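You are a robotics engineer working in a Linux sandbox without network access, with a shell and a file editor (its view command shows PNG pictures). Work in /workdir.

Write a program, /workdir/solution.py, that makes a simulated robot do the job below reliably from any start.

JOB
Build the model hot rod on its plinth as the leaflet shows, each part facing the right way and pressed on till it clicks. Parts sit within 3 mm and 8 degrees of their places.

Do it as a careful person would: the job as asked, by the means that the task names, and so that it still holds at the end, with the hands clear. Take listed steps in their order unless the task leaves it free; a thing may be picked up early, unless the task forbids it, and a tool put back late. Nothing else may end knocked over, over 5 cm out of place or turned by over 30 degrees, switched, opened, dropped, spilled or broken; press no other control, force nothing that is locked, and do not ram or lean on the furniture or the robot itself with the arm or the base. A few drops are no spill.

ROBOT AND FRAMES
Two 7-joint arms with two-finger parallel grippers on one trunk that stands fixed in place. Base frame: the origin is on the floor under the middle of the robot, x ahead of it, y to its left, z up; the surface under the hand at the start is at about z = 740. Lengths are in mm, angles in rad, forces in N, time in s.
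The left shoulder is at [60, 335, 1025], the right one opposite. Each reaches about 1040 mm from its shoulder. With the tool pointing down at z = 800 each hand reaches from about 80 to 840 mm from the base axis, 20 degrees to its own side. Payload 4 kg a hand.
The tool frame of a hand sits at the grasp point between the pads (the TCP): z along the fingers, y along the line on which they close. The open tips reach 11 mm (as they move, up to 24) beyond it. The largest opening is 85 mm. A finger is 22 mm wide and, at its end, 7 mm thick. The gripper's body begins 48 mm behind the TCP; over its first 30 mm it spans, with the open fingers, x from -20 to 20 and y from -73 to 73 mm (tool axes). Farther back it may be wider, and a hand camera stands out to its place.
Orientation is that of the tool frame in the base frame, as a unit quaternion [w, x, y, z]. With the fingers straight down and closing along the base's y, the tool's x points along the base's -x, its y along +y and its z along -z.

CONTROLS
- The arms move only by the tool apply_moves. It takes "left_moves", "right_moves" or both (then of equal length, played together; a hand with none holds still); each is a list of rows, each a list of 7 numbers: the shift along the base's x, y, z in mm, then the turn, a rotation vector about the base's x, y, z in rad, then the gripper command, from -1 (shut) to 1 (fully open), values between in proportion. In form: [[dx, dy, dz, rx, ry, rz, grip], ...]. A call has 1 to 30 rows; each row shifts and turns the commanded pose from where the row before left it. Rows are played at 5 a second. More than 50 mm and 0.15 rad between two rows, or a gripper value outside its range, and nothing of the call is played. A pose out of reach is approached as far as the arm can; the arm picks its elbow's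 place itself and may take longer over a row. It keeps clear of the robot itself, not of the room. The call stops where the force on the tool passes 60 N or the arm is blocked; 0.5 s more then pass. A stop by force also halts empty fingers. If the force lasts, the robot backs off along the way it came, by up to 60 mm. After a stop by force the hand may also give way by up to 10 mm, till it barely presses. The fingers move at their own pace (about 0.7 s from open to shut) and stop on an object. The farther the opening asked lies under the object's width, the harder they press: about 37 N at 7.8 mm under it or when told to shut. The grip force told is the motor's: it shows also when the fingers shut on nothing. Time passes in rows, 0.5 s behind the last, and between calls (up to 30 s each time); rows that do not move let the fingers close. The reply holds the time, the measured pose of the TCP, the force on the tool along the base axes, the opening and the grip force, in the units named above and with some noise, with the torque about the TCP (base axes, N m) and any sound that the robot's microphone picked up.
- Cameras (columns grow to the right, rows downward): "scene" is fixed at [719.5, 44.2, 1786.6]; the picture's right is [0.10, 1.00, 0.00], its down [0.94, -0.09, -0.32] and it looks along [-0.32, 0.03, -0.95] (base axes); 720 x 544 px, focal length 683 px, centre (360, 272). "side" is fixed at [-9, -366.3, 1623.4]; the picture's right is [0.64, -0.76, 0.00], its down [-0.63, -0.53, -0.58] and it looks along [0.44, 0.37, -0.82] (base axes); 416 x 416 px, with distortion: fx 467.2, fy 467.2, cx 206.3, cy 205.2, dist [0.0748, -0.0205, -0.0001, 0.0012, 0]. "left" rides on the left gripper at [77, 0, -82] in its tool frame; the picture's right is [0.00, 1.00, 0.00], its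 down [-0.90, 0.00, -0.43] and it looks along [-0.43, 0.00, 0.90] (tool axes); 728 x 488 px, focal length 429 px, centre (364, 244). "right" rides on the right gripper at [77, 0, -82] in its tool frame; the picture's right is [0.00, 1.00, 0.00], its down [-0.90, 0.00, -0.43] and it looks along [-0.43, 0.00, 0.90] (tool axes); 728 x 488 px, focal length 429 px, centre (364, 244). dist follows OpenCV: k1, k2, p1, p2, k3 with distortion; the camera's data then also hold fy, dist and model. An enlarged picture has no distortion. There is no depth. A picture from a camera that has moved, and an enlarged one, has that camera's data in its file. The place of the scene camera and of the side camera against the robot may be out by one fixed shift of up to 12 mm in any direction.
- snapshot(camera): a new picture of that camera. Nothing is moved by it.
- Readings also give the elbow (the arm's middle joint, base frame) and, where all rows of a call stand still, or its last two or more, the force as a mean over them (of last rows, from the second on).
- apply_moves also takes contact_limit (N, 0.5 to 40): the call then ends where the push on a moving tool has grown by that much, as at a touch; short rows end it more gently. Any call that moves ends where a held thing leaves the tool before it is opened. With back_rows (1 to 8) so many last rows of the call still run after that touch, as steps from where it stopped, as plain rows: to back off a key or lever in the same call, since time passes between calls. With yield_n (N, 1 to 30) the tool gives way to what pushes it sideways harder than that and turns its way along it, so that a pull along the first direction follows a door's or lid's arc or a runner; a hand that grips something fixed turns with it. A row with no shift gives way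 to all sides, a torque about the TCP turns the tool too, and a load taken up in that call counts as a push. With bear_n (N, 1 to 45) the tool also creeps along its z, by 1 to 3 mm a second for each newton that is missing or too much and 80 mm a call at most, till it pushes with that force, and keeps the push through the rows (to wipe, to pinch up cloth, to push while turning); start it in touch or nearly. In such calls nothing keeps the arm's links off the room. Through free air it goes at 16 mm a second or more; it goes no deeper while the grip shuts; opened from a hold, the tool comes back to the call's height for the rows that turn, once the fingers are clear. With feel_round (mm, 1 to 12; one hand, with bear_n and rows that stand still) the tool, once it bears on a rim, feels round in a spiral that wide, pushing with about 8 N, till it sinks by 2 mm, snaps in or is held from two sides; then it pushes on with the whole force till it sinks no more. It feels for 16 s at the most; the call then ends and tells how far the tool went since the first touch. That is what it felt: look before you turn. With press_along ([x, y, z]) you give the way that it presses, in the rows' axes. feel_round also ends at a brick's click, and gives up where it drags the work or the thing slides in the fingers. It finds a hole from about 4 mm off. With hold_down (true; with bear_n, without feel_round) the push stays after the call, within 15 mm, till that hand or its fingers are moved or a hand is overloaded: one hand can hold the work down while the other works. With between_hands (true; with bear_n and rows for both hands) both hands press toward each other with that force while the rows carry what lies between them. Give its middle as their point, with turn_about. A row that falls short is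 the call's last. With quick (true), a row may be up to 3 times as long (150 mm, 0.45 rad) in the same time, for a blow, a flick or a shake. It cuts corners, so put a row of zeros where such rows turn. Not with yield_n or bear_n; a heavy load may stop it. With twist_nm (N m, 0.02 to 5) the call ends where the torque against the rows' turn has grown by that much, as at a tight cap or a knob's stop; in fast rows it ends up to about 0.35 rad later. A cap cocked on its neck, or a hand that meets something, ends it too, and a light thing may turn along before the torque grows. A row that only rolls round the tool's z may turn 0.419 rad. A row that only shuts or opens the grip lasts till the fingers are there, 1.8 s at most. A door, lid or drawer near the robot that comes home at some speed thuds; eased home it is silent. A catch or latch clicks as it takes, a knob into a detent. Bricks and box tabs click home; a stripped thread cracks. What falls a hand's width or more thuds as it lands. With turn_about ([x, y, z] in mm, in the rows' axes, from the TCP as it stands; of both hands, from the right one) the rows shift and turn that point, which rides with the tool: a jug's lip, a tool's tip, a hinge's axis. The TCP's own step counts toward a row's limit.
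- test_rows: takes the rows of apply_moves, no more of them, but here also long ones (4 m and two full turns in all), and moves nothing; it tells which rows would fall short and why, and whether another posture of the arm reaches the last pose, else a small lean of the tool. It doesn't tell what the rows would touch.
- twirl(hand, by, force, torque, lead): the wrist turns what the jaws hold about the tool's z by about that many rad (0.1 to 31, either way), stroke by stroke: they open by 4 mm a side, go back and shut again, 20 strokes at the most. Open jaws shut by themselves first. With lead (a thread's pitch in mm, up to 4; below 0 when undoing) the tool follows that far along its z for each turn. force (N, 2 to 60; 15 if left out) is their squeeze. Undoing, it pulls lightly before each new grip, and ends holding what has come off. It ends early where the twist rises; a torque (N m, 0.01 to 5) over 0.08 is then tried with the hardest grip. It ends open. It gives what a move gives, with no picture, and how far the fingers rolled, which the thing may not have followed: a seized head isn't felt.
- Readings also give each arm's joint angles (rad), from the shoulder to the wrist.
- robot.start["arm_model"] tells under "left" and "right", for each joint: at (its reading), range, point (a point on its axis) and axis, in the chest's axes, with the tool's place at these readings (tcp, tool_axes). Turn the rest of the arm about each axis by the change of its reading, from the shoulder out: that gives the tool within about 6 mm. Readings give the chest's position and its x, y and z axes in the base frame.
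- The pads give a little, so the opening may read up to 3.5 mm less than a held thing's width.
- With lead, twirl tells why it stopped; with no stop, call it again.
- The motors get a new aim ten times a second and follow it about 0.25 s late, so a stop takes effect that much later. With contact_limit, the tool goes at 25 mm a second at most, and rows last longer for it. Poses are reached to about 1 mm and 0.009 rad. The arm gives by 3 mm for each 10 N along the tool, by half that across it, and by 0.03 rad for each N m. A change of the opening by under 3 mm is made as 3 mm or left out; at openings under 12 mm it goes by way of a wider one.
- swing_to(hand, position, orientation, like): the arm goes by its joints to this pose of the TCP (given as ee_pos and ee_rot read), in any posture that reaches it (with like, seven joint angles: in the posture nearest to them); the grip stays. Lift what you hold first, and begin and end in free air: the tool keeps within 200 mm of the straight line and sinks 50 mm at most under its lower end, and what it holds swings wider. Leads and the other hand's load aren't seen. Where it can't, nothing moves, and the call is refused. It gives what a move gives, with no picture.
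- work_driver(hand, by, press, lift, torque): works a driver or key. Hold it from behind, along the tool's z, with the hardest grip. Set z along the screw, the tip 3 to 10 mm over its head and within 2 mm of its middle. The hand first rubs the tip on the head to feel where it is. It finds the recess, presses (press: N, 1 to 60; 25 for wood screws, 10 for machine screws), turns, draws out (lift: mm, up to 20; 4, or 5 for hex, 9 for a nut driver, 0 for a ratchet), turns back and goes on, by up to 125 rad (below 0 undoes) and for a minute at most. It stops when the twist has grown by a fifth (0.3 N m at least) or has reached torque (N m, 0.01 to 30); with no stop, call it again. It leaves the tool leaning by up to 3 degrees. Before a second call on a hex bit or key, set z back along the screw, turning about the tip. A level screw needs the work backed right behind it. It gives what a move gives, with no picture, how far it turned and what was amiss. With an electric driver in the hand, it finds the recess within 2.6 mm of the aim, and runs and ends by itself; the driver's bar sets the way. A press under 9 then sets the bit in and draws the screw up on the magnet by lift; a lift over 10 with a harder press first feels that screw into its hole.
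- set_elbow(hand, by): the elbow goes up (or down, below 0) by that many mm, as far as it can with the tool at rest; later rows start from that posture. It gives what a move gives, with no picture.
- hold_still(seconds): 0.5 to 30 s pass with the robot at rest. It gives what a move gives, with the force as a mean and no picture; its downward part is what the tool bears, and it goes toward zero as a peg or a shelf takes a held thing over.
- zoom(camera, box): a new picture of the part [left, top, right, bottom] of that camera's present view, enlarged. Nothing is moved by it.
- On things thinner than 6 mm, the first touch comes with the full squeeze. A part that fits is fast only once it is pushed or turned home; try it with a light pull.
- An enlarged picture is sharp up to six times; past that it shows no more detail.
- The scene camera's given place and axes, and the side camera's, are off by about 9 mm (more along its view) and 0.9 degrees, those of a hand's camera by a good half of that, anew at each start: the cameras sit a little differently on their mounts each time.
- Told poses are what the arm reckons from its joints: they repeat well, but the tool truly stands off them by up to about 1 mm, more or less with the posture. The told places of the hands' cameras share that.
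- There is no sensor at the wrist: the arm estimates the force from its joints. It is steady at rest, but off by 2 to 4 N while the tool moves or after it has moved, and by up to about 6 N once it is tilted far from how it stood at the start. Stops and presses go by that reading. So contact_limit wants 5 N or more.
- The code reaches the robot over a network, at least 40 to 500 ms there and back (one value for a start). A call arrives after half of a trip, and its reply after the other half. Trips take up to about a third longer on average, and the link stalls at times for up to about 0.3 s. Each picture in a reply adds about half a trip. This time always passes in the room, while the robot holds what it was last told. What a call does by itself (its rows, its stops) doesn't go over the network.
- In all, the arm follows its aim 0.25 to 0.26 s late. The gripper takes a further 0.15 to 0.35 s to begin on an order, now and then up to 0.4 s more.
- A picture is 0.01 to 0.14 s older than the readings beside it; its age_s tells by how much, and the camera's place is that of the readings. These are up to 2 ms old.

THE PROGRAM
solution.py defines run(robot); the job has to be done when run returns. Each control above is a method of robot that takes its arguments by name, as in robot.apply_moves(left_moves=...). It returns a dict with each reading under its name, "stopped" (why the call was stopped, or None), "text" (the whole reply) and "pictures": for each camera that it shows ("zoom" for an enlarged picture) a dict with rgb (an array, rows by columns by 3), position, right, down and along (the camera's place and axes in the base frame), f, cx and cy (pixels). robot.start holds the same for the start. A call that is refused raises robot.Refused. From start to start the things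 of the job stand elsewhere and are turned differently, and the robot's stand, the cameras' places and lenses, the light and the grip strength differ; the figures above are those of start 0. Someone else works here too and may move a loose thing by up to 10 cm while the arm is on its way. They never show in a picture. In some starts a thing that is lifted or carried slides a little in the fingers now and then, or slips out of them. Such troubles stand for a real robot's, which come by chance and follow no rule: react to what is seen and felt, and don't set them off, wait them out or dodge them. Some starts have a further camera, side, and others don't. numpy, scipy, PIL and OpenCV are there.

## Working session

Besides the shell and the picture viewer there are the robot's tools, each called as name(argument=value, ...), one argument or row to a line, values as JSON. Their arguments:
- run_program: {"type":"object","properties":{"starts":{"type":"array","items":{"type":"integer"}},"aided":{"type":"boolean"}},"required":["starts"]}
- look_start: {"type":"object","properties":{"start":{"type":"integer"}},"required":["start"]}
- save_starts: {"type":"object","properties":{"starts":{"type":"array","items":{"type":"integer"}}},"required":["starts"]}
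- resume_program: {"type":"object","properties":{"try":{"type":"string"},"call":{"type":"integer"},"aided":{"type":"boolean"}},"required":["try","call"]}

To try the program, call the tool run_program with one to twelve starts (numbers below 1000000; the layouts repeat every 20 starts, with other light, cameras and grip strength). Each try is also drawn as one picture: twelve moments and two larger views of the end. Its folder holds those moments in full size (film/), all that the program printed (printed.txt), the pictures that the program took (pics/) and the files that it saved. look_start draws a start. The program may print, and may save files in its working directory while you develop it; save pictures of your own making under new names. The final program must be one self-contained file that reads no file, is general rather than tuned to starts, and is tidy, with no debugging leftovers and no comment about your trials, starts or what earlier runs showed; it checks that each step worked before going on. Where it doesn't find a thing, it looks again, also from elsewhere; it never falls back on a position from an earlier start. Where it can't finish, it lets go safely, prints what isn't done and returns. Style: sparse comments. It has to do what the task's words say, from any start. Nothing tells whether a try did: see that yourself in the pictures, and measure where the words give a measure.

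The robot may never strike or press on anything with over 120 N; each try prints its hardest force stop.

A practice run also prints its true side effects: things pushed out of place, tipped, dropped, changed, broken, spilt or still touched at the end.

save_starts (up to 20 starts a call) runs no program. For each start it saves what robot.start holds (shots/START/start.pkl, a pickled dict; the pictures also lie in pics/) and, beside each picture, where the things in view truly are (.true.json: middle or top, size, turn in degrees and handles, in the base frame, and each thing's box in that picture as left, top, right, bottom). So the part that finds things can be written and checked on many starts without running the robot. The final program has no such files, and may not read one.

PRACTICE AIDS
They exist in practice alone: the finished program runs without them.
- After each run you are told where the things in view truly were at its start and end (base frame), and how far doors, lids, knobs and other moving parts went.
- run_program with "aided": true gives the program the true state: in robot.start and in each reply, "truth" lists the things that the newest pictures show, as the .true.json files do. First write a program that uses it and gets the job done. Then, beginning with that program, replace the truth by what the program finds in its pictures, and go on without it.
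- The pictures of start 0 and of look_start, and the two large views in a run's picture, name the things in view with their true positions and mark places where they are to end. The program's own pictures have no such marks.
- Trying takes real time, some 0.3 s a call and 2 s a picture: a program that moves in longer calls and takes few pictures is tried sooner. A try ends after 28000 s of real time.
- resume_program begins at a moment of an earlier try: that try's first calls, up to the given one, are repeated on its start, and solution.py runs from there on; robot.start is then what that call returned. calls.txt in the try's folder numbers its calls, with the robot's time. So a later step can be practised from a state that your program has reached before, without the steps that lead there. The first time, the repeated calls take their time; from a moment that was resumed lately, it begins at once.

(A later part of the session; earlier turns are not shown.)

```bash
cd /workdir && cat src/h_kcell.py src/i_survey.py src/j_plan.py
```

```text
# ---------------------------------------------------------------- the work cell

CLUTTER = 75
CAR_ZONE = Solid([box(135, 62, (0, 118))])
STAND_ZONE = Shape([('any', np.vstack([box((-3, 400), 212, (0, 8)), box((153, 400), 212, (260, 270))]))], step=10)
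ANY_STAND = Solid([box((530, 1100), (-450, 550), (TABLE, TABLE + 275))])


class Part:
    """A loose part; its pose is None while it is not known."""

    def __init__(self, kind, T=None):
        self.kind, self.T, self.last_seen = kind, T, None
        self.sure = self.given_up = False
        self.routes, self.rests, self.fumbles, self.presses = None, [], [], 0

    @property
    def centre(self):
        return apply(self.T, self.kind.shape.centre)


class Cell:
    """The robot, and what is known of the things on the table."""

    def __init__(self, robot):
        self.robot, self.reading = robot, robot.start
        self.mishaps = (Trouble, robot.Refused, ValueError, cv2.error)  # the last two: a fit that has nothing to go on
        self.clicks, self.sounds = 0, []
        self.hands = {name: Hand(self, name) for name in HANDS}
        self.plinth = self.stand = None
        self.mats, self.boards = {}, []
        self.parts = [Part(kind) for kind, _ in LEAFLET]
        self.built, self.car = [(CHASSIS, np.eye(4))], CHASSIS

    def call(self, control, **arguments):
        self.reading = getattr(self.robot, control)(**arguments)
        heard = re.findall('snap|pop', str(self.reading.get('heard')))
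        self.clicks += heard.count('snap') - heard.count('pop')
        self.sounds += heard
        return self.reading

    @property
    def has_clicked(self):
        """Whether the part in hand and all before it have clicked on."""
        return self.clicks >= len(self.built)

    def room(self, points, clutter=CLUTTER):
        """Distance from the space that the things on the table may take up."""
        zones = [(ANY_STAND, np.eye(4)) if self.stand is None else (STAND_ZONE, self.stand)]
        if len(self.built) > 5:
            zones.append((CAR_ZONE, self.plinth))
        flat = points.reshape(-1, 3)
        apart = [flat[:, 2] - TABLE - clutter] + [zone.distance(apply(inverse(T), flat)) for zone, T in zones]
        return np.min(apart, 0).reshape(points.shape[:-1])

    def loose(self, without=None):
        return [(part.kind.shape, part.T) for part in self.parts if part.T is not None and part is not without]

    def fixtures(self):
        return [(STAND_ZONE, self.stand)] + [(shape, self.plinth @ place) for shape, place in self.built]

    def things(self, without=None):
        return self.boards + self.fixtures() + self.loose(without)

    def standing_over(self, floors):
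        """The stand, and what of the car is higher than these floors."""
        pieces = [piece for piece in self.car.pieces if TABLE + piece[:, 2].max() > max(floors) + 3]
        return [(STAND_ZONE, self.stand)] + ([(Solid(pieces), self.plinth)] if pieces else [])

    def has_room(self, shape, T):
        """Whether the car leaves room for a shape at this pose."""
        return (self.car.distance(apply(inverse(self.plinth) @ T, shape.spots)) < -1.5).mean() < 0.08

    def reaches_into(self, middle, half):
        """Whether the car stands in this patch of the table."""
        return bool((abs(self.plinth[:2, 3] - middle) < np.add(half, 40)).all())

    def floor_at(self, point, margin=25):
        """The height of the floor at a point, counting the boards that reach well beyond it."""
        on_board = any((abs(apply(inverse(T), point)[:2]) < shape.high[:2] - margin).all() for shape, T in self.boards)
        return TABLE + BOARD * on_board

    def add_to_car(self, part, place):
        self.parts.remove(part)
        if all(other.kind is not part.kind for other in self.parts):
            vars(part.kind).pop('grasps', None)
        self.clicks, self.sounds = len(self.built), []
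        self.built.append((part.kind.shape, place))
        self.car = Assembly(self.built)


# ---------------------------------------------------------------- getting to know the table

def slanted(tilt, bearing):
    """The direction that leans from straight down by tilt toward the bearing."""
    return np.array([np.sin(tilt) * np.cos(bearing), np.sin(tilt) * np.sin(bearing), -np.cos(tilt)])


def overview(cell, by):
    views = []
    for hand in cell.hands.values():
        for x, y, direction in ((540, 60, (0.5, -0.2 * hand.side, -1)), (450, 310, (0.35, 0, -1))):
            if hand.go_view(np.array([x, 40 + y * hand.side, TABLE]) + by, direction, 480):
                views.append(hand.look())
    return views


def find_roughly(cell):
    """Looks for the plinth and the leaflet's stand behind it, from further places if need be."""
    views = [hand.look(settle=False) for hand in cell.hands.values()]
    for by in ((0, 0, 0), (-90, 0, 0), (60, 0, 30)):
        views += overview(cell, by)
        guesses = sweep(views, CHASSIS, (480, 40), (240, 330), np.arange(0, 360, 4), 4)
        support, plinth = best_of((rough_support(views, CHASSIS, T), T) for T in guesses)
        guesses = sweep(views, STAND, plinth[:2, 3] + (190, 0), (130, 200), np.arange(-24, 25, 3), 4)
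        stand_support, stand = best_of((rough_support(views, STAND, T), T) for T in guesses)
        note('rough', support, stand_support)
        if support > 0.42 and stand_support > 0.3:
            break
    if support < 0.38:
        raise Trouble('the plinth is not to be seen')
    cell.plinth, cell.stand = plinth, stand
    grid = table_grid(plinth[:2, 3], (120, 400), 10)
    for hand in cell.hands.values():
        hand.wood = np.median(np.vstack([on_grid(view, view.softened, grid, TABLE)[on_grid(view, view.free, grid, TABLE) > 0]
                                         for view in views if view.hand is hand]), axis=0)
    return views


def calibrate_cameras(cell, views):
    close, middle = [], apply(cell.plinth, (0, 0, 45))
    for hand in list(cell.hands.values())[::-1]:
        hand.other.park()
        for yaw, tilt, height in ((0, 0.15, 190), (1.4, 0, 105), (0, -0.2, 110), (-1.4, 0, 180)):
            axes = [turn(-tilt * Y) @ turn((yaw + a) * Z) @ DOWN for a in (0, 0.3, -0.3)]
            if hand.go_any([pose(middle - R @ (77 - 0.38 * (height + 82), 0, height), R) for R in axes]):
                close.append(hand.look(middle, 110, tiles=2))
    plinth = best_of((rough_support(close, CHASSIS, T), T) for T in (cell.plinth, cell.plinth @ HALF_ROLL))[1]
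    cell.plinth = calibrate(close + [v for v in views if share_shown(v, CHASSIS, plinth) > 0.7], plinth)[0]
    for view in views:
        view.T = view.told @ view.hand.correction
    cell.stand = best_fit(views, STAND, [cell.stand])[1]


def find_board(cell, views, shape, middle, half, degrees):
    views = [view.behind([(STAND, cell.stand), (CHASSIS, cell.plinth)] + cell.boards) for view in views]
    support, T = best_fit(views, shape, sweep(views, shape, middle, half, degrees, 3))
    note('board', support, T)
    return T if support > 0.2 else None


def look_over(hand, point, radius, distance, count=4):
    """Enlarged views of a patch of the table from several sides."""
    hand.other.park()
    views = []
    for tilt, bearing in ((0.5, 1.3), (0.5, 0), (0.5, -1.3), (0.1, np.pi), (0.45, 0.65), (0.45, -0.65), (0.2, 0)):
        if len(views) < count and hand.go_view(point, slanted(tilt, bearing * hand.side), distance):
            views.append(hand.look(point, radius, tiles=2 if radius > 100 else 1).behind(hand.load))
    if not views:
        raise NoWay(f'the {hand.name} camera cannot get over {point.round()}')
    return views


def take_stock(cell, views, middle, half, wanted):
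    """Checks the parts that should lie in a patch of the table, and searches it for those wanted that are missing."""
    for part in cell.parts:
        if part.T is not None and (abs(part.centre[:2] - middle) < half).all():
            shape, others = part.kind.shape, [view.behind(cell.fixtures() + cell.loose(part)) for view in views]
            if sum(share_shown(view, shape, part.T) for view in others) > 1.5:
                T = fit(others, shape, part.T)
                part.last_seen, part.T = part.centre, T if judge(others, shape, T)[1] > 0.22 else None
    held = [hand.held for hand in cell.hands.values()]
    for floors in [GROUND] + STOREYS * cell.reaches_into(middle, half):
        missing = [part for part in cell.parts if part.T is None and wanted(part) and part not in held
                   and (floors is GROUND or part.last_seen is not None)]
        for kind, T in search_patch(cell, views, [part.kind for part in missing], middle, half, floors):
            part = next(part for part in missing if part.kind is kind and part.T is None)
            part.T, part.sure = T, False
            note('found', kind.name, T)


def survey(cell):
    wide = find_roughly(cell)
    calibrate_cameras(cell, wide)
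    for hand in cell.hands.values():
        likely, degrees = cell.plinth[:2, 3] + (20, 290 * hand.side), np.arange(-9, 10, 3)
        mat = find_board(cell, wide, MAT, likely, (130, 150), degrees)
        middle = (likely if mat is None else mat[:2, 3]) + (-30, 0)
        views = look_over(hand, np.r_[middle, TABLE + 15], 230, 470)
        mat = cell.mats[hand.name] = find_board(cell, views + wide, MAT, middle + (30, 0), (90, 90), degrees)
        if mat is None:
            raise Trouble(f'the {hand.name} mat is not to be seen')
        cell.boards.append((MAT, mat))
        rack = find_board(cell, views + wide, RACK, mat[:2, 3] + (-175, 0), (60, 130), np.arange(-36, 37, 4))
        cell.boards += [] if rack is None else [(RACK, rack)]
        take_stock(cell, views, mat[:2, 3] + (-30, 0), (190, 180), lambda part: part.kind.side == hand.name)


def recognise(cell, views, part):
    """Takes the part's pose afresh from close pictures; tells whether it is there."""
    kind, lowest = part.kind, apply(part.T, part.kind.shape.corners)[:, 2].min()
    floors = GROUND if lowest < TABLE + BOARD + 4 else np.maximum(lowest + np.array([-9, 0, 6]), TABLE)
    views = [view.behind(cell.standing_over(floors) + cell.loose(part)) for view in views]
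    spots = [part.centre[:2], *likely_spots(views, kind.shape, part.centre[:2], (27, 27), floors, 1)]
    found = sightings(cell, views, kind, spots, floors, cell.things(part), [part.T]) or [(0, 0, part.T)]
    favour = 1.12 if part.sure else 1.03
    _, quality, T = max(found, key=lambda f: f[0] * (favour if kind.same(f[2], part.T, 8, 0.5) else 1))
    note('examine', kind.name, quality, gap(T, part.T, kind.shape.centre), [round(f[0]) for f in found[:5]], show=(views, kind.shape, T))
    part.last_seen, part.T = part.centre, T if quality > 0.3 else None
    return quality > 0.3


def look_closely(cell, hand, part):
    return recognise(cell, look_over(hand, part.centre, part.kind.shape.radius + 25, 250, count=2), part)


def search_for(cell, part):
    """Looks for a missing part where it was last, and then all over the table; tells whether it is found."""
    sides = sorted(cell.mats, key=lambda name: name != part.kind.side)
    mats = [cell.mats[name][:2, 3] + (-30, 0) for name in sides]
    patches = [] if part.last_seen is None else [(part.last_seen[:2], 130)]
    patches += [(mats[0], 200), (cell.plinth[:2, 3] + (-40, 0), 200), (mats[1], 200)]
    patches += sorted(((xy, 150) for xy in table_grid(cell.plinth[:2, 3] + (40, 0), (130, 650), 260).reshape(-1, 2)),
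                      key=lambda patch: np.linalg.norm(patch[0] - patches[0][0]))
    for middle, half in patches:
        hand = cell.hands['left' if middle[1] > cell.plinth[1, 3] else 'right']
        try:
            views = look_over(hand, np.r_[middle, TABLE + 15], half + 10, 170 + 1.5 * half)
            if cell.reaches_into(middle, half - 40) and not refit_car(cell, views):
                search_for_car(cell, hand)
            take_stock(cell, views, middle, (half, half), lambda other: other.last_seen is not None or other is part)
            if part.T is not None and look_closely(cell, hand, part):
                break
        except NoWay:
            part.T = None
    part.given_up = part.T is None
    return not part.given_up


def level(T):
    return pose((*T[:2, 3], TABLE), frame(Z, T[:3, 1]))


def refit_car(cell, views):
    """Takes the car's pose afresh from these pictures; tells whether they bear it out."""
    found = []
    for reaches in ((2, 1, 0.6), (5, 2.5, 1.2, 0.6), (14, 7, 3, 1.2, 0.6)):
        stiffness = springs((reaches[0], reaches[0], 0.8), (0.004, 0.004, reaches[0] / 100))
        T = fit(views, cell.car, cell.plinth, reaches, stiffness, level(cell.plinth), starts=16)
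        found.append((firm(*edge_support(views, cell.car, T)) - 0.03 * len(found), T))
        if found[-1][0] > 0.5:
            break
    support, T = best_of(found)
    note('car', support, [f[0] for f in found], apply(inverse(cell.plinth), T[:3, 3]), np.degrees(turn_vector(T[:3, :3] @ cell.plinth[:3, :3].T)), show=(views, cell.car, T))
    if support > 0.27:
        cell.plinth = T
    return support > 0.27


def search_for_car(cell, hand):
    views = look_over(hand, cell.plinth[:3, 3] + 30 * Z, 230, 470, count=3)
    views = [view.behind([(STAND_ZONE, cell.stand)]) for view in views]
    guesses = sweep(views, cell.car, cell.plinth[:2, 3], (130, 130), np.arange(0, 360, 4), 4)
    support, T = best_fit(views, cell.car, [cell.plinth] + guesses + [T @ HALF_ROLL for T in guesses])
    if support < 0.25:
        raise Trouble('the car is not to be seen')
    cell.plinth = T


# ---------------------------------------------------------------- planning

def spun(kind, T):
    """The poses to try for a part: a wheel's spin is free, and its x axis is best upward."""
    if not kind.round:
        return [T]
    axle = T[:3, 2]
    T = pose(T[:3, 3], frame(axle, np.cross(axle, Z) if abs(axle[2]) < 0.999 else Y))
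    return [T] if abs(axle[2]) < 0.5 else [T @ twin for twin in kind.twins[::4]]


def strains(hand, grasps, T, costs, backs):
    """What the arm has against each grasp on a part at T, going by the best one of each orientation."""
    order = np.argsort(costs)[:np.isfinite(costs).sum()]
    families, first = np.unique(grasps.family[order], return_index=True)
    found = np.full(grasps.family.max() + 1, np.inf)
    if len(order):
        tools = T @ grasps.tools[order[first]]
        found[families] = 0.6 * hand.access(tools, backs(tools))[2]
    return found[grasps.family]


def along_tool(tools):
    return -40 * tools[..., :3, 2]


class Routes:
    """For one hand: the cost of putting a part on with each grasp, and of getting there by turning it over."""

    def __init__(self, cell, hand, part, place):
        self.hand, grasps, M = hand, part.kind.grasps, cell.plinth @ place @ part.kind.lean
        self.mount = grasps.mount_costs(M)
        self.mount += strains(hand, grasps, M, self.mount + grasps.costs, lambda _: 25 * M[:3, 2])
        self.rooms = Rooms(grasps, M, cell.things(part), np.isfinite(self.mount), SNUG)
        for costs in grasps.taking:
            while not self.rooms.settle((costs + self.direct).argmin()):
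                pass
        rests = [rest for rest, _, _ in grasps.releases]
        stale = np.array([6.0 * part.rests.count(rest) for rest in rests])
        self.to_go = np.full(len(grasps.rests), 99.0)
        for _ in range(5):
            self.onward = grasps.leaving + (self.to_go[rests] + stale)[:, None]
            totals = grasps.taking + np.minimum(self.direct, self.onward.min(0))
            self.to_go, self.next = totals.min(1).clip(0, 99), totals.argmin(1)

    @property
    def direct(self):
        return self.mount + room_cost(self.rooms.bounds)


def free_spots(cell, hand, part, shared, count=7):
    """Places on and beside the hand's mat with most room for the part, and what speaks against each."""
    radius = part.kind.shape.radius
    on_mat = table_grid((0, 0), (MAT.high[:2] - radius) // 15 * 15, 15).reshape(-1, 2)
    beside = table_grid((0, hand.side * (MAT.high[1] + radius + 20)), (60, 0), 20).reshape(-1, 2)
    spots = apply(cell.mats[hand.name], [(*xy, BOARD) for xy in on_mat] + [(*xy, 0) for xy in beside])
    spots[:, 2] = [TABLE + BOARD] * len(on_mat) + [TABLE] * len(beside)
    others = np.vstack([apply(T, shape.edge_points[::3]) for shape, T in cell.fixtures() + cell.loose(part)])
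    free = cKDTree(others[:, :2]).query(spots[:, :2])[0] - radius
    costs = np.where(free > 8, 40 / np.clip(free, 8, 70), np.inf) + 0.3 * (spots[:, 2] == TABLE)
    costs += shared * np.maximum(abs(spots[:, 1]) - 150, 0) / 40
    found = []
    while len(found) < count and np.isfinite(costs.min()):
        found.append((spots[costs.argmin()], costs.min()))
        costs[np.linalg.norm(spots - found[-1][0], axis=1) < 35] = np.inf
    return found


def release_width(part, grip, width, rest, T):
    """The width that the fingers have to clear: the whole part's, if it is to tip over from T into its rest."""
    tips = gap(T, part.kind.grasps.rests[rest])[1] > 0.1
    return min(2 * abs(apply(inverse(grip), part.kind.shape.corners)[:, 1]).max(), 76) if tips else width


def find_spot(cell, hand, part, grip, width, rest, T):
    """Where to let the part go, turned as T, so that it can be taken up well again; and a posture over there."""
    grasps, things, taker = part.kind.grasps, cell.things(part), part.routes.hand
    following = part.routes.next[rest]
    again, again_width = grasps.rests[rest] @ grasps.tools[following], grasps.widths[following]
    spots = free_spots(cell, hand, part, False) if taker is hand else [
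        spot for owner in (hand, taker) for spot in free_spots(cell, owner, part, True)]
    options = [(pose(spot, turn(a * np.pi / 6 * Z)), cost) for spot, cost in spots for a in range(12)]
    if not options:
        return None
    places, costs = (np.array(v) for v in zip(*options))
    high, _, strain = hand.access(places @ T @ grip, 20 * Z)
    costs = costs + 0.6 * strain
    k = np.flatnonzero(np.isfinite(costs))
    if len(k):
        costs[k] += 0.6 * taker.access(places[k] @ again, along_tool(places[k] @ again), taker.other.parked)[2]
    best, least, widths = None, np.inf, {width, release_width(part, grip, width, rest, T)}
    for k in np.argsort(costs):
        if costs[k] + 2 * room_cost(ROOMY) >= least:
            break
        cost = costs[k] + room_cost(min(tightest(places[k] @ T @ grip, w, things)[0] for w in widths))
        cost += room_cost(tightest(places[k] @ again, again_width, things)[0])
        if cost < least:
            best, least = (places[k], high[k]), cost
    return best


def plan_pick(cell, hand, part, aside):
    """The best grasp: the tool's pose, the width, and the way to let go on the table (None: onto the car)."""
    grasps, routes, things, plans = part.kind.grasps, part.routes, cell.things(part), []
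    for T in spun(part.kind, part.T):
        pick = grasps.costs + grasps.floor_costs(T, cell.floor_at(part.centre))
        for tool in part.fumbles:
            alike = (grasps.tools[:, :3, :3] * (inverse(T) @ tool)[:3, :3]).sum((1, 2)) > 2.95
            pick += 8 * tilt_of(T @ grasps.tools) ** 2 + 4 * alike
        pick += strains(hand, grasps, T, pick, along_tool)
        rooms = Rooms(grasps, T, things, np.isfinite(pick))
        onward, spot_searches = routes.onward + 3, 0
        elsewhere = onward.min(0)
        while spot_searches < 8:
            direct = routes.direct + (np.inf if aside else 0)
            total = pick + room_cost(rooms.bounds) + np.minimum(direct, elsewhere)
            k = total.argmin()
            if not np.isfinite(total[k]):
                break
            if not rooms.settle(k) or (direct[k] <= elsewhere[k] and not routes.rooms.settle(k)):
                continue
            tool, width = T @ grasps.tools[k], grasps.widths[k]
            if not np.isfinite(hand.access(tool[None], along_tool(tool))[2][0]):
                pick[grasps.family == grasps.family[k]] = np.inf
                continue
            release = None if direct[k] <= elsewhere[k] else onward[:, k].argmin()
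            if release is None or find_spot(cell, hand, part, grasps.tools[k], width, *grasps.releases[release][:2]):
                plans.append((total[k], T, tool, width, release))
                break
            onward[release, grasps.family == grasps.family[k]] = np.inf
            elsewhere, spot_searches = onward.min(0), spot_searches + 1
    if not plans:
        raise NoWay(f'no way to take the {part.kind.name}')
    cost, part.T, *plan = min(plans, key=lambda found: found[0])
    note('plan', part.kind.name, hand.name, cost, 'up', part.T[2, :3], 'tilt', np.degrees(tilt_of(plan[0])), 'w', plan[1],
         'room', tightest(plan[0], plan[1], things)[0], None if plan[2] is None else grasps.releases[plan[2]][1][2, :3])
    return plan


def fingertip_poses(cell, point, leans):
    """Poses in which the shut fingers touch a point of the car from above, each with its lean."""
    for lean, bearing, roll in [(0, 0, roll) for roll in range(4)] + list(itertools.product(leans, range(8), range(4))):
        R = cell.plinth[:3, :3] @ turn(turn(bearing * np.pi / 4 * Z) @ X * lean) @ turn(roll * np.pi / 2 * Z) @ DOWN
        tips = box(11, 7.5, (tip_reach(0),) * 2) @ R.T
        yield pose(point - tips[tips[:, 2] < tips[:, 2].min() + 0.5].mean(0), R), lean


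def plan_press(hand, options, way, things, frail=(), other_q=None):
    """The best of these (cost, tool pose) pairs for the shut hand: the pose, and the postures from free air to it."""
    options = sorted(options, key=lambda option: option[0])
    for first in range(0, len(options), 80):
        costs, tools = (np.array(v) for v in zip(*options[first:first + 80]))
        high, low, strain = hand.access(tools, -20 * way, other_q)
        for k in np.argsort(costs + 0.4 * strain)[:np.isfinite(strain).sum()]:
            if tightest(shifted(tools[k], -3 * way), 0, things, 0)[0] > 1.5 and tightest(tools[k], 0, frail)[0] > 7:
                note('press plan', costs[k], strain[k], np.degrees(tilt_of(tools[k])))
                return tools[k], np.linspace(high[k], low[k], 3)
    raise NoWay(f'no way for the {hand.name} hand to press on the car')


def plan_hold_down(cell, worker, tool, postures):
    """How the other hand can press the chassis down beside the axle, clear of the worker in these postures."""
    centres, radii = worker.spheres(postures)
    work, local, options = apply(inverse(cell.plinth), tool[:3, 3]), hand_spheres(0), []
    for x, y, z in HOLD_DOWN_SPOTS:
        for T, lean in fingertip_poses(cell, apply(cell.plinth, (x, -np.sign(work[1]) * y, z)), (0.3, 0.55, 0.8)):
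            apart = np.linalg.norm(apply(T, local[:, :3])[:, None, None] - centres, axis=3) - radii - local[:, 3, None, None]
            if apart.min() > 10:
                options.append((((x - work[0]) / 30) ** 2 + 3 * lean ** 2 + 10 / min(apart.min(), 30), T))
    return plan_press(worker.other, options, -Z, cell.things(), cell.fixtures()[2:], postures)
```

```bash
cd /workdir && cat src/k_work.py src/l_mount.py src/m_run.py
```

```text
# ---------------------------------------------------------------- handling the parts

def examine(cell, hand, part):
    """Looks at the part from two places over the coming grasp."""
    hover, views = hand.T, []
    for side in (1, -1):
        hand.move(hand.above([hover @ pose((-15, 40 * side, 0))])[0])
        views.append(hand.look(part.centre, part.kind.shape.radius + 14))
    if not recognise(cell, views, part):
        raise Trouble(f'the {part.kind.name} is not where it was')


def take(cell, hand, builder, part, place, aside):
    """Picks the part up for the builder to put on; gives the way to let it go on the table, or None if it can go on."""
    hand.other.park()
    builder.other.park()
    part.routes, looked = Routes(cell, builder, part, place), None
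    for _ in range(4):
        tool, width, release = plan_pick(cell, hand, part, aside or builder is not hand)
        if looked is not None and np.less(gap(looked, tool), (25, 0.3)).all():
            break
        hand.travel(hand.access(tool[None], along_tool(tool))[0][0])
        hand.command = 85
        examine(cell, hand, part)
        looked = tool
    else:
        raise Trouble(f'the pictures of the {part.kind.name} disagree')
    near = shifted(tool, 0.7 * along_tool(tool))
    part.fumbles.append(tool)
    hand.command = min(max(width + SPARE, 15), 85)
    hand.glide(hand.above([shifted(tool, along_tool(tool))])[0])
    hand.glide(near, touch=10)
    hand.move(near)
    hand.glide(tool, touch=8)
    hold = inverse(hand.T) @ part.T
    hand.set_opening(0)
    note('grip', hand.opening, width, cell.reading[hand.name + '_grip_force'], hand.force)
    part.sure = False
    if not max(width - 5.5, 1.5) < hand.opening < width + 3:
        hand.set_opening(min(max(width, hand.opening) + SPARE, 85))
        raise Trouble(f'the {part.kind.name} is not in the grip')
    part.last_seen, part.T, builder.effort = part.centre, None, builder.effort + 1
    hand.held, hand.hold, hand.width, hand.trust = part, hold, width, 0.0
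    part.presses, part.fumbles = 0, []
    hand.glide(shifted(hand.T, 25 * Z))
    hand.glide(hand.above([hand.T])[0])
    return release


def check_hold(cell, hand):
    """Finds how the part sits in the fingers now, and gives the view that shows it."""
    kind, T = hand.held.kind, hand.T @ hand.hold
    if hand.is_empty:
        raise Trouble(f'the {kind.name} has slipped out')
    if abs(hand.opening - hand.width) > 7:
        raise Unclear(f'the {kind.name} has tumbled in the grip')
    view = hand.look(apply(T, kind.shape.centre), kind.shape.radius + 10)
    views = [view.behind([(cell.car, cell.plinth)])]
    ray = np.r_[unit(apply(T, kind.shape.centre) - view.eye), 0, 0, 0]
    found = [T] + [fit(views, kind.shape, T, (5, 2, 1, 0.6), springs(2.5, angle) + 30 * np.outer(ray, ray), starts=60)
                   for angle in (0.04, 0.2)]
    found.append(fit(views, kind.shape, T, (10, 5, 2, 1, 0.6), springs((12, 4, 12), 0.5, hand.T[:3, :3]), starts=90))
    qualities = np.array([judge(views, kind.shape, guess)[1] for guess in found])
    moves = np.array([min(gap(guess, T)[0], 4) for guess in found])
    best = (qualities - (0, 0.03, 0.07, 0.13) - 0.15 * np.clip(hand.trust - 0.45, 0, 0.3) * moves).argmax()
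    note('hold', qualities, best, (found[best][:3, 3] - T[:3, 3]) @ hand.T[:3, :3],
         np.degrees(turn_vector(found[best][:3, :3] @ T[:3, :3].T)) @ hand.T[:3, :3], show=(views, kind.shape, found[best]))
    if qualities[best] < 0.33:
        raise Unclear(f'the {kind.name} is not to be made out in the grip')
    hand.hold, hand.trust = inverse(hand.T) @ found[best], qualities[best]
    return view


def let_go(hand, T, width=0.0, spare=SPARE - 1):
    """Opens the fingers, clear of a thing of that width, and leaves the part at T."""
    part = hand.held
    hand.set_opening(max(hand.opening, hand.width, width) + spare)
    hand.held, part.T, part.last_seen = None, T, apply(T, part.kind.shape.centre)
    hand.withdraw()


def choose_spot(cell, hand, release):
    """A spot for the held part, to lie in the way given if its hold allows that, or at last just as it hangs."""
    part, grasps, grip = hand.held, hand.held.kind.grasps, inverse(hand.hold)
    costs = np.array([floor_cost((T @ grip)[None], hand.width - 1, -0.8)[0] + cost + part.routes.to_go[rest] - 8 * (k == release)
                      for k, (rest, T, cost) in enumerate(grasps.releases)])
    hanging = resting(part.kind.shape, DOWN @ hand.hold[:3, :3])
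    hanging[2, 3] += max(tip_reach(hand.width) + 2 - (hanging @ grip)[2, 3], 0)
    ways = [grasps.releases[k][:2] for k in np.argsort(costs)[:np.isfinite(costs).sum()]]
    for rest, T in ways + [(np.argmax([T[2, :3] @ hanging[2, :3] for T in grasps.rests]), hanging)]:
        if spot := find_spot(cell, hand, part, grip, hand.width, rest, T):
            return rest, T, *spot
    raise NoWay(f'no place for the {part.kind.name}')


def put_down(cell, hand, release=None):
    part = hand.held
    for _ in range(3):
        rest, T, spot, posture = choose_spot(cell, hand, release)
        planned = spot @ T @ inverse(hand.hold)
        hand.travel(posture)
        part.sure = False
        with suppress(Unclear):
            check_hold(cell, hand)
            part.sure = True
        tool = spot @ T @ inverse(hand.hold)
        if np.less(gap(tool, planned), (2, 0.06)).all():
            break
    hand.move(shifted(tool, (6 if part.sure else 30) * Z), contact_limit=10)
    part.sure &= hand.feed(shifted(tool, -2 * Z), -Z, hand.force, 3) < 6
    let_go(hand, spot @ part.kind.grasps.rests[rest], release_width(part, inverse(hand.hold), hand.width, rest, T))
    part.rests.append(rest)


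def drag_free(cell, hand, part):
    """Draws a part that is hemmed in toward more room, under the shut fingers' tips."""
    spots, others = apply(part.T, part.kind.shape.spots), cell.things(part)
    walls = [(shape, inverse(T)) for shape, T in others if T[2, 3] + shape.radius > spots[:, 2].min()
             and (shape not in (MAT, RACK) or spots[:, 2].min() < TABLE + BOARD / 2)]
    home = cell.mats[hand.name][:3, 3]

    def room(way):
        swept = np.vstack([spots[::5] + share * way + 3 * Z for share in (0.3, 0.65, 1)])
        apart = np.min([shape.distance(apply(back, swept)) for shape, back in walls], 0)
        return np.where(apart < 0, 10 * apart, np.minimum(apart, 30)).mean() - 0.03 * np.linalg.norm(part.centre + way - home)

    way = max((turn(a * Z) @ X * 30 for a in np.arange(16) * np.pi / 8), key=room)
    top = spots[(spots[:, 2] - 0.7 * np.linalg.norm((spots - part.centre)[:, :2], axis=1)).argmax()]
    options = [(8 * lean ** 2, T) for T, lean in fingertip_poses(cell, top, (0.25, 0.5))]
    hand.other.park()
    tool, postures = plan_press(hand, options, -Z, others)
    note('drag', part.kind.name, way)
    hand.set_opening(0)
    hand.travel(postures[0])
    hand.move(shifted(tool, 15 * Z), contact_limit=10)
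    hand.feed(shifted(tool, -4 * Z), -Z, hand.force, 5)
    hand.shift(way, step=3.0, contact_limit=15)
    part.T, part.sure = shifted(part.T, 0.8 * (hand.T[:3, 3] - tool[:3, 3]) * (1, 1, 0)), False
    hand.withdraw()
    look_closely(cell, hand, part)


# ---------------------------------------------------------------- putting the parts on

ENTRY = 9.0
AIMS = 1.6 * np.array([(0, 0), (-1, 0), (1, 0), (0, 1), (0, -1), (-2, 0), (2, 0)])


def seat_pose(cell, hand, place, out=0.0):
    """The tool's pose at which the held part stands so far out from its place."""
    return cell.plinth @ place @ pose(out * Z) @ hand.held.kind.lean @ inverse(hand.hold)


def sight(cell, hand):
    """Takes the hold and the car's pose afresh from where the hand is; tells whether the car is there."""
    return refit_car(cell, [view.behind(hand.load) for view in (check_hold(cell, hand), hand.look(settle=False))])


def bring_over(cell, hand, place):
    """Carries the held part over its place; gives the postures that the arm will need from there."""
    kind = hand.held.kind
    hand.other.park()
    for _ in range(4):
        seat = seat_pose(cell, hand, place)
        high, low, strain = hand.access(seat[None], (kind.depth + ENTRY) * (cell.plinth @ place)[:3, 2])
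        if not np.isfinite(strain[0]):
            raise NoWay(f'the place of the {kind.name} is out of reach')
        hand.travel(high[0])
        if not sight(cell, hand):
            search_for_car(cell, hand)
        elif np.less(gap(seat, seat_pose(cell, hand, place)), (5, 0.1)).all():
            return np.linspace(high[0], low[0], 3)
    raise Trouble('the car does not stay in its place')


def is_on_peg(cell, hand, place):
    """Whether the held part is seen to be well down its peg or axle."""
    try:
        seen = sight(cell, hand)
    except Unclear:
        return False
    off = inverse(cell.plinth @ place) @ hand.T @ hand.hold
    note('on peg?', off[:3, 3], np.degrees(np.arccos(off[2, 2])))
    return seen and np.hypot(*off[:2, 3]) < 2.2 and off[2, 3] < 4 and off[2, 2] > np.cos(0.17)


def wiggle(hand, way, advance):
    """Goes along the way in a small spiral, so that the socket finds the peg."""
    t, u = np.linspace(0, 1, 31)[:, None], across(way)
    circles = np.cos(6 * np.pi * t) * u + np.sin(6 * np.pi * t) * np.cross(way, u)
    path = advance * t * way + 2.1 * np.minimum(0.35 + t, 12 * np.minimum(t, 1 - t)).clip(0, 1) * circles
    hand.play([hand.rows(step)[0] for step in np.diff(path, axis=0)])


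def engage(cell, hand, place, aim, stops):
    """Slides the held part onto its peg or axle and presses it as far as the grip allows; tells whether it is on.

    stops gathers how far short of its place the part has stuck."""
    kind = hand.held.kind
    seat, way = seat_pose(cell, hand, place), -(cell.plinth @ place)[:3, 2]
    if tightest(seat, hand.width, cell.things(), SNUG)[0] < 0.3:
        raise Trouble(f'the fingers have no room to put the {kind.name} on')
    sideways = frame(way, seat[:3, 1])[:, :2]
    seat = shifted(seat, sideways @ (aim + seat[:3, :3] @ hand.bias @ sideways))
    for out in (5, 2):
        hand.move(shifted(seat, -(kind.depth + out) * way))
    note('off', aim, hand.bias, hand.T[:3, 3] - seat[:3, 3] + (kind.depth + 2) * way, hand.force, 'tilt', np.degrees(tilt_of(seat)))
    unloaded, clicks, hand.trust = hand.force, cell.clicks, 0.0
    for advance, entered in ((5.0, 2.9), (0.0, 3.5)):
        wiggle(hand, way, advance)
        stops.append(hand.feed(seat, way, unloaded, 8))
        if stops[-1] < max(entered, kind.depth - 4, max(stops) - 2.3) or cell.clicks > clicks:
            break
    else:
        note('MISSED', kind.name)
        return False
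    press(cell, hand, way, unloaded, 30)
    if cell.clicks <= clicks and not is_on_peg(cell, hand, place):
        return False
    hand.bias = np.clip(hand.bias + 0.6 * sideways @ aim @ seat[:3, :3], -1.5, 1.5)  # the next part is aimed likewise
    return True


def press(cell, hand, way, unloaded, most):
    """Pushes harder step by step till there is a click or the push grows no more, then eases off."""
    pushes, wanted = [], min(cell.clicks + 1, len(cell.built))
    while len(pushes) < 14 and cell.clicks < wanted:
        hand.shift(2.2 * way, step=0.75)
        pushes.append((unloaded - hand.force) @ way)
        if pushes[-1] > most or (len(pushes) > 3 and pushes[-1] - pushes[-3] < 1.5):
            break
    note('press', np.array(pushes), hand.force, hand.opening)
    hand.shift(-max((unloaded - hand.force) @ way - 4, 0) / STIFFNESS * way, step=2.0)


def touch(hand, tool, way, slack=5.0):
    """Sets the shut fingers lightly against the car; gives the force that the hand read before."""
    hand.glide(shifted(tool, -(slack + 7) * way), touch=10)
    hand.move(shifted(tool, -(slack + 3) * way))
    unloaded = hand.force
    if hand.feed(tool, way, unloaded, 5) > 6:
        raise Trouble(f'something is in the way of the {hand.name} hand')
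    return unloaded


def hold_down(cell, worker, tool, postures):
    helper = worker.other
    tool, postures = plan_hold_down(cell, worker, tool, postures)
    helper.set_opening(0)
    helper.travel(postures[0])
    touch(helper, tool, -Z)
    helper.play(helper.rows(np.zeros(3), count=8), bear_n=38, press_along=[0, 0, -1], hold_down=True)
    if helper.force[2] < 20:
        raise Trouble('the chassis is not held down')


def nearer_first(cell, y):
    return sorted(cell.hands.values(), key=lambda hand: -hand.side * y)


def hands_for(cell, part, place):
    """Both hands, first the one on the side where the part lies (a wheel: goes on), unless that has long tried in vain."""
    side = (cell.plinth @ place)[1, 2] if part.kind.round else part.centre[1] - cell.plinth[1, 3] / 2
    return sorted(nearer_first(cell, side), key=lambda hand: hand.effort // 12)


def press_home(cell, hand, kind, place):
    """Presses a part that sits on its peg with the shut fingers: their tips, or for a wheel their sides."""
    crown, way = apply(cell.plinth @ place, kind.crown), -(cell.plinth @ place)[:3, 2]
    if kind.round:
        beside = crown - 11 * way + (tip_reach(0) - 7) * Z
        options = [(2 * side, pose(beside, frame(-Z, side * np.cross(way, Z)))) for side in (1, -1)]
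    else:
        options = [(8 * lean ** 2, T) for T, lean in fingertip_poses(cell, crown, (0.2, 0.4))]
    hand.other.park()
    tool, postures = plan_press(hand, options, way, cell.things())
    hand.set_opening(0)
    hand.travel(postures[0])
    if kind.round:
        hold_down(cell, hand, tool, postures)
    press(cell, hand, way, touch(hand, tool, way, kind.depth), 36)
    hand.withdraw()
    hand.other.withdraw()


def mount(cell, hand, place):
    kind, hand.effort = hand.held.kind, hand.effort + 3
    postures, entry = bring_over(cell, hand, place), kind.depth + ENTRY
    if kind.round:
        hold_down(cell, hand, seat_pose(cell, hand, place), postures)
    hand.glide(hand.above([seat_pose(cell, hand, place, entry)])[0])
    hand.glide(seat_pose(cell, hand, place, entry), touch=10)
    hold, stops = hand.hold, []
    for aim in AIMS:
        if not sight(cell, hand):
            raise Trouble('the car is not to be made out')
        if not kind.same(hand.hold, hold, 8, 0.22):
            raise Trouble(f'the {kind.name} has turned in the grip')
        if engage(cell, hand, place, aim, stops):
            roomy = tightest(seat_pose(cell, hand, place), hand.width, cell.things())[0] > 0.5
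            let_go(hand, cell.plinth @ place, spare=SPARE - 1 if roomy else SNUG)
            hand.other.withdraw()
            return
        out = (inverse(cell.plinth @ place) @ hand.T @ hand.hold)[2, 3]
        hand.shift(max(entry + 2 - out, 8) * (cell.plinth @ place)[:3, 2], step=4.0)
    raise Trouble(f'the {kind.name} does not go onto its peg')


def sits(cell, hand, part, place):
    """Whether this hand's camera shows the part in its place, or all but pressed into it."""
    kind = part.kind
    if not refit_car(cell, [hand.look().behind([(kind.shape, part.T)])]):
        search_for_car(cell, hand)
    part.T = cell.plinth @ place
    views = [hand.look(part.centre, kind.shape.radius + 15).behind(cell.fixtures())]
    T = fit(views, kind.shape, part.T, (3, 1.5, 0.8), springs(2, 0.1))
    note('sits', kind.name, cell.has_clicked, judge(views, kind.shape, T)[1], inverse(part.T) @ T, show=(views, kind.shape, T))
    return judge(views, kind.shape, T)[1] > 0.3 and kind.same(T, part.T, 2.5, 0.09)


def rides_peg(cell, part, place):
    """Whether a loose part has its socket over the peg or axle of this place."""
    out = (inverse(cell.plinth @ place) @ part.T)[2, 3]
    return out < part.kind.depth - 1 and part.kind.same(part.T, cell.plinth @ place @ pose(out * Z), 4, 0.2)


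def secure(cell, hand, part, place):
    """Sees to it that the part has clicked on, and that none has popped out again."""
    kind = part.kind
    earlier = sorted(LEAFLET[:len(cell.built) - 1], key=lambda step: gap(step[1], place)[0]) * ('pop' in cell.sounds)
    own, in_place, pressed = [(kind, place)] * 2, sits(cell, hand, part, place), False
    for suspect in earlier + own if cell.sounds[-1:] == ['snap'] else own + earlier:
        if cell.has_clicked:
            break
        if not (in_place or (look_closely(cell, hand, part) and rides_peg(cell, part, place))):
            raise Trouble(f'the {kind.name} is not on its peg')
        part.presses += 1
        for hand in hands_for(cell, Part(suspect[0], cell.plinth @ suspect[1]), suspect[1]):
            with suppress(NoWay):
                press_home(cell, hand, *suspect)
                in_place, pressed = sits(cell, hand, part, place), True
                break
    note('MOUNTED', kind.name, cell.has_clicked, in_place, cell.plinth[:2, 3])
    if not (cell.has_clicked or (in_place and pressed and part.presses > 3)):
        raise Trouble(f'the {kind.name} has not clicked on')
    cell.add_to_car(part, place)


# ---------------------------------------------------------------- the job

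def take_any(cell, parts, aside=False):
    """Takes one of these parts with either hand; gives the hand and the way to let go, or None."""
    for (holder, builder), part in itertools.product(((0, 0), (1, 0), (1, 1)), parts):
        place = next(place for kind, place in LEAFLET[len(cell.built) - 1:] if kind is part.kind)
        hands = hands_for(cell, part, place)
        try:
            return hands[holder], take(cell, hands[holder], hands[builder], part, place, aside)
        except NoWay as trouble:
            note('noway', trouble)
    return None


def make_room(cell, part):
    """Puts a close neighbour of the part aside, or else draws the part itself into the open."""
    near = cKDTree(apply(part.T, part.kind.shape.spots))
    gaps = {other: near.query(apply(other.T, other.kind.shape.spots))[0].min()
            for other in cell.parts if other.T is not None and other is not part}
    if taken := take_any(cell, sorted((other for other in gaps if gaps[other] < 18), key=gaps.get), aside=True):
        return put_down(cell, *taken)
    for hand in nearer_first(cell, part.centre[1] - cell.plinth[1, 3] / 2):
        with suppress(NoWay):
            return drag_free(cell, hand, part)
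    part.T = None
    raise NoWay(f'no way to take the {part.kind.name}')


def advance(cell, kind, place):
    """Brings a part of this kind one move nearer to its place; tells whether it is on."""
    for part in cell.parts:
        if part.T is None and not part.given_up:
            search_for(cell, part)
    parts = [part for part in cell.parts if part.kind is kind]
    if all(part.T is None for part in parts) and not search_for(cell, parts[0]):
        raise Lost(f'the {kind.name} is nowhere to be seen')
    parts = [part for part in parts if part.T is not None]
    for part in parts:
        if rides_peg(cell, part, place) and (part.presses < 4 or kind.round):
            hand = hands_for(cell, part, place)[0]
            look_over(hand, part.centre, 60, 220, count=1)
            secure(cell, hand, part, place)
            return True
    taken = take_any(cell, parts)
    if not taken:
        make_room(cell, parts[0])
        return False
    hand, release = taken
    if release is not None:
        put_down(cell, hand, release)
        return False
    part = hand.held
    mount(cell, hand, place)
    secure(cell, hand, part, place)
    return True


def recover(cell):
    """Brings both hands back into free air, and puts down what they still hold."""
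    cell.call('hold_still', seconds=1.0)
    for hand in sorted(cell.hands.values(), key=lambda hand: not hand.held):
        if hand.held and hand.is_empty:
            hand.held.last_seen, hand.held = hand.T[:3, 3], None
        hand.withdraw()
    for hand in cell.hands.values():
        if hand.held:
            hand.other.park()
            put_down(cell, hand)


def build(cell, kind, place):
    upset = False
    for hand in cell.hands.values():
        hand.effort = 0
    for _ in range(30):
        try:
            if upset:
                recover(cell)
                upset = False
            if advance(cell, kind, place):
                return
        except Lost:
            raise
        except cell.mishaps as trouble:
            note('TROUBLE', trouble, '' if isinstance(trouble, (Trouble, cell.robot.Refused)) else __import__('traceback').format_exc())
            upset = True
    raise Trouble(f'the {kind.name} could not be put on')


def leave(cell):
    """Lets go of what is still held, and takes both hands out of the way."""
    with suppress(*cell.mishaps):
        recover(cell)
    for hand in cell.hands.values():
        with suppress(*cell.mishaps):
            if hand.held:
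                hand.shift((TABLE - hand.T[2, 3]) * Z, step=5.0, contact_limit=6)
                let_go(hand, hand.T @ hand.hold)
            hand.park()


def run(robot):
    cell = Cell(robot)
    try:
        survey(cell)
        for kind, place in LEAFLET:
            build(cell, kind, place)
        print('The hot rod is built.')
    except cell.mishaps as trouble:
        print(f'Not done, because {trouble}. Still to go on:', ', '.join(part.kind.name for part in cell.parts))
    leave(cell)
```

```bash
cd /workdir && cat dev/dev.py dev/xr.py dev/ed.py dev/sum.sh; cat /tmp/ws4.py | head -50
```

```text
import pickle as _pk, time as _time, os as _os
_REC=[]; _IMS=[]; _T0=_time.time(); _CELL=[None]; _N=[0]
def _fmt(x):
    if isinstance(x,np.ndarray) and x.shape==(4,4): return str(x[:3,3].round(1))+str(np.degrees(turn_vector(x[:3,:3])).round(0))
    if isinstance(x,np.ndarray): return str(x.round(2) if x.size and abs(x).max()<3 else x.round(1))
    if isinstance(x,(list,tuple)): return '('+' '.join(map(_fmt,x))+')'
    if isinstance(x,(float,np.floating)): return '%.2f'%x
    return str(x)
def note(*a,show=None):
    c=_CELL[0]; line=' '.join(map(_fmt,a))
    with open('log.txt','a') as f: f.write('%d t%.0f r%.0f v%d '%(_N[0],c.reading['time_s'] if c else 0,_time.time()-_T0,len(_REC))+line+'\n')
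    if show is not None:
        with open('fits.pkl','ab') as f: _pk.dump((a[0],[v.number for v in show[0]],next((k.name for k in EASIEST_FIRST if k.shape is show[1]),'car'),show[2],line),f)
_look=Hand.look
def _rec_look(self,*a,**k):
    v=_look(self,*a,**k); R=v.told[:3,:3]; c=self.cell
    r=dict(tag='',hand=self.name,tool=v.tool,opening=self.opening,corr=self.correction.copy(),time=c.reading['time_s'],wood=self.wood,other=(self.other.T,self.other.opening),
        held=(self.held.kind.name if self.held else None,self.hold),plinth=c.plinth,built=len(c.built),
        pic=dict(rgb=cv2.imencode('.jpg',v.rgb[...,::-1],[1,95])[1],position=v.told[:3,3],right=R[:,0],down=R[:,1],along=R[:,2],f=v.f,cx=v.middle[0]+.5,cy=v.middle[1]+.5))
    with open('views.pkl','ab') as f: _pk.dump(r,f)
    v.number=len(_REC); _REC.append(0)
    return v
Hand.look=_rec_look
class _Counting:
    def __init__(s,r,start=None): s._r=r; s.start=start or r.start; s.Refused=r.Refused
    def __getattr__(s,n):
        f=getattr(s._r,n)
        def g(**k):
            _N[0]+=1
            r=f(**k)
            if r.get('stopped') or r.get('heard'): note('   !',n,str(r.get('stopped'))[:150],r.get('heard') or '')
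            return r
        return g
def _state(c):
    st={k:v for k,v in c.robot.start.items() if k!='pictures'}
    st['pictures']={h:dict(c.robot.start['pictures'][h],rgb=np.zeros_like(c.robot.start['pictures'][h]['rgb'])) for h in HANDS}
    return dict(start=st,n=_N[0],plinth=c.plinth,stand=c.stand,mats=c.mats,boards=[(s is MAT,T) for s,T in c.boards],built=len(c.built),
        parts=[(EASIEST_FIRST.index(p.kind),p.T,p.last_seen,p.sure) for p in c.parts],
        hands={n:(h.correction,h.wood,h.command,c.parts.index(h.held) if h.held else None,h.hold,getattr(h,'width',0)) for n,h in c.hands.items()},reading={k:v for k,v in c.reading.items() if k!='pictures'})
def checkpoint(c,name):
    _pk.dump(_state(c),open(f'state_{name}.pkl','wb')); note('== checkpoint',name)
def restore(robot,path):
    S=_pk.load(open(path,'rb')); now=robot.start
    c=Cell(_Counting(robot,S['start'])); c.reading=now or S['reading']; _N[0]=S['n']; _CELL[0]=c
    c.plinth,c.stand,c.mats=S['plinth'],S['stand'],S['mats']; c.boards=[(MAT if m else RACK,T) for m,T in S['boards']]
    c.built+=[(k.shape,T) for k,T in LEAFLET[:S['built']-1]]; c.car=Assembly(c.built); c.parts=[]; c.clicks=S['built']-1
    for k,T,seen,sure in S['parts']:
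        p=Part(EASIEST_FIRST[k]); p.T,p.last_seen,p.sure=T,seen,sure; c.parts.append(p)
    for n,(corr,wood,cmd,held,hold,w) in S['hands'].items():
        h=c.hands[n]; h.correction,h.wood,h.command,h.hold,h.width=corr,wood,cmd,hold,w; h.held=None if held is None else c.parts[held]
    return c
def fresh(robot):
    c=_CELL[0]=Cell(_Counting(robot)); return c

_travel=Hand.travel
def _tr(self,goal):
    if self.held:
        q=self.q; P=[]
        for g in self.route(goal): P.append(self.arm.forward(np.linspace(q,g,9))[0][:,:3,3]); q=g
        P=np.vstack(P); note('carry',len(P)//9,(P.min(0)-self.cell.plinth[:3,3]).round(),(P.max(0)-self.cell.plinth[:3,3]).round())
    _travel(self,goal)
Hand.travel=_tr

FROM=None
_run,_survey,_build,_Cell=run,survey,build,Cell
def survey(c):
    if not FROM: _survey(c); checkpoint(c,'m0'); print('unseen',[p.kind.name for p in c.parts if p.T is None])
def build(c,kind,place):
    n=next(i for i,s in enumerate(LEAFLET) if s[1] is place)
    if n>=len(c.built)-1: _build(c,kind,place); checkpoint(c,'m%d'%(n+1))
def run(robot):
    global Cell
    c=restore(robot,FROM) if FROM else fresh(robot)
    Cell=lambda r:c
    _run(robot)
import re
def sub(f,a,b,count=1):
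    s=open('/workdir/src/'+f).read(); assert a in s,(f,a); open('/workdir/src/'+f,'w').write(s.replace(a,b,count))
def func(f,name,new):
    s=open('/workdir/src/'+f).read(); m=re.search(r'^def %s\(.*?(?=^\n\n\S|\Z)'%name,s,re.S|re.M); assert m,name
    open('/workdir/src/'+f,'w').write(s[:m.start()]+new.lstrip('\n')+s[m.end():] if new else s[:m.start()]+s[m.end()+2:])
#!/bin/bash
# usage: sum.sh run  - one line for each part
W=400 dev/lg.sh $1 | python3 -c "
import sys,re
out=[];t0=0
for l in sys.stdin:
    f=l.split(None,4); m=f[4].strip() if len(f)>4 else ''
    if m.startswith('plan '): last=m
    if m.startswith('grip'): out.append('G')
    elif m.startswith('MISSED'): out.append('m')
    elif m.startswith('press ['): out.append('p')
    elif m.startswith('TROUBLE'): out.append('<'+re.sub(r'^the | hand did not get through|stopped in row \d+ ','',m[8:])[:${TW:-34}]+'>')
    elif m.startswith('on peg'): out.append('?')
    elif m.startswith('refused'): out.append('R')
    elif m.startswith('noway'): out.append('n')
    elif m.startswith('found') and t0: out.append('F')
    elif m.startswith('!') and ('pop' in m or 'thud' in m): out.append('!'+m.split()[-1])
    elif m.startswith('MOUNTED'): name=m; out.append('' if 'True True' in m else '('+' '.join(re.findall('True|False',m))+')')
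    elif m.startswith('== checkpoint'):
        if t0 and (len(''.join(out))>${MIN:-5}): print(f[0],m.split()[-1],name.split()[1],''.join(out))
        out=[];t0=1
if out: print('END',''.join(out))
"
import sys; sys.path.insert(0,'/workdir/dev'); sys.path.insert(0,'/tmp')
from lib import *
from ws2 import thick,hold_fit
def thin(height):
    foot, width, corner = 7.4, 24.3, 1.5
    side = np.array([(0, width, foot), (0, width, height - corner), (0, width - corner, height)])
    path = np.vstack([side, side[::-1] * [1, -1, 1]])
    faint = [('glass', piece) for piece in [box(1 / 2, width - 1, (foot, height - 1)), *tube(path, 1.3)]]
    return Shape([('steel', piece) for piece in [box(5.4, 25.7, (0, foot)), *tube(path, 0.4)]] + faint, [socket(2.5, 12.3)])
shapes=dict(old=WINDSCREEN.shape,thin=thin(31.85),thick=thick(1.3,31.85))
E={n:[] for n in shapes}; X_={n:[] for n in shapes}; S_={n:[] for n in shapes}; FAR={n:[] for n in shapes}
for d in sorted(glob.glob('/workdir/runs/039_*')+glob.glob('/workdir/runs/04*_*')):
    run=d.split('/')[-1]; get,R,F=views_of(run)
    ks=[f[1][0] for f in F if f[0]=='hold' and f[2]=='windscreen']; ex=[f for f in F if f[0]=='examine' and f[2]=='windscreen']
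    k=[k for k in ks if k-1 in [f[1][-1] for f in ex]][-1]
    v=get(k); T0=v.tool@v.rec['held'][1]
    st=[f for f in F if f[0]=='sits' and f[2]=='windscreen'][-1]; sv=get(st[1][0]); P=sv.rec['plinth']@LEAFLET[15][1]; sv=sv.behind([(car_of(16),sv.rec['plinth'])])
    for n,s in shapes.items():
        T,q,b=hold_fit([v],s,T0,v.tool)
        if run[-3:] not in ('316','319'): E[n].append(np.r_[q[b],(T[:3,3]-T0[:3,3])@v.tool[:3,:3],np.degrees(turn_vector(T[:3,:3]@T0[:3,:3].T))@v.tool[:3,:3]])
        for f in ex:
            vs=[get(j) for j in f[1]]; T=fit(vs,s,f[3]); flat=laid_down(WINDSCREEN,T,GROUND)
            X_[n].append([judge(vs,s,T)[1],apply(T,s.centre)[2]-apply(flat,s.centre)[2],np.degrees(gap(T,flat)[1])])
        T=fit([sv],s,P,(3,1.5,0.8),springs(2,0.1)); D=inverse(P)@T; S_[n].append(np.r_[judge([sv],s,T)[1],D[:3,3],np.degrees(turn_vector(D[:3,:3]))])
        vs=[get(j) for j in range(18,22)]; T=fit(vs,s,ex[0][3]); FAR[n].append(judge(vs,s,T))
for n in shapes:
    print(n)
    for name,A in (('hold',E),('exam',X_),('sits',S_),('far',FAR)):
        a=np.array(A[n]); print('  ',name,'mean',a.mean(0),'sd',a.std(0),'min q',a[:,0 if name!='far' else 1].min().round(2))
```

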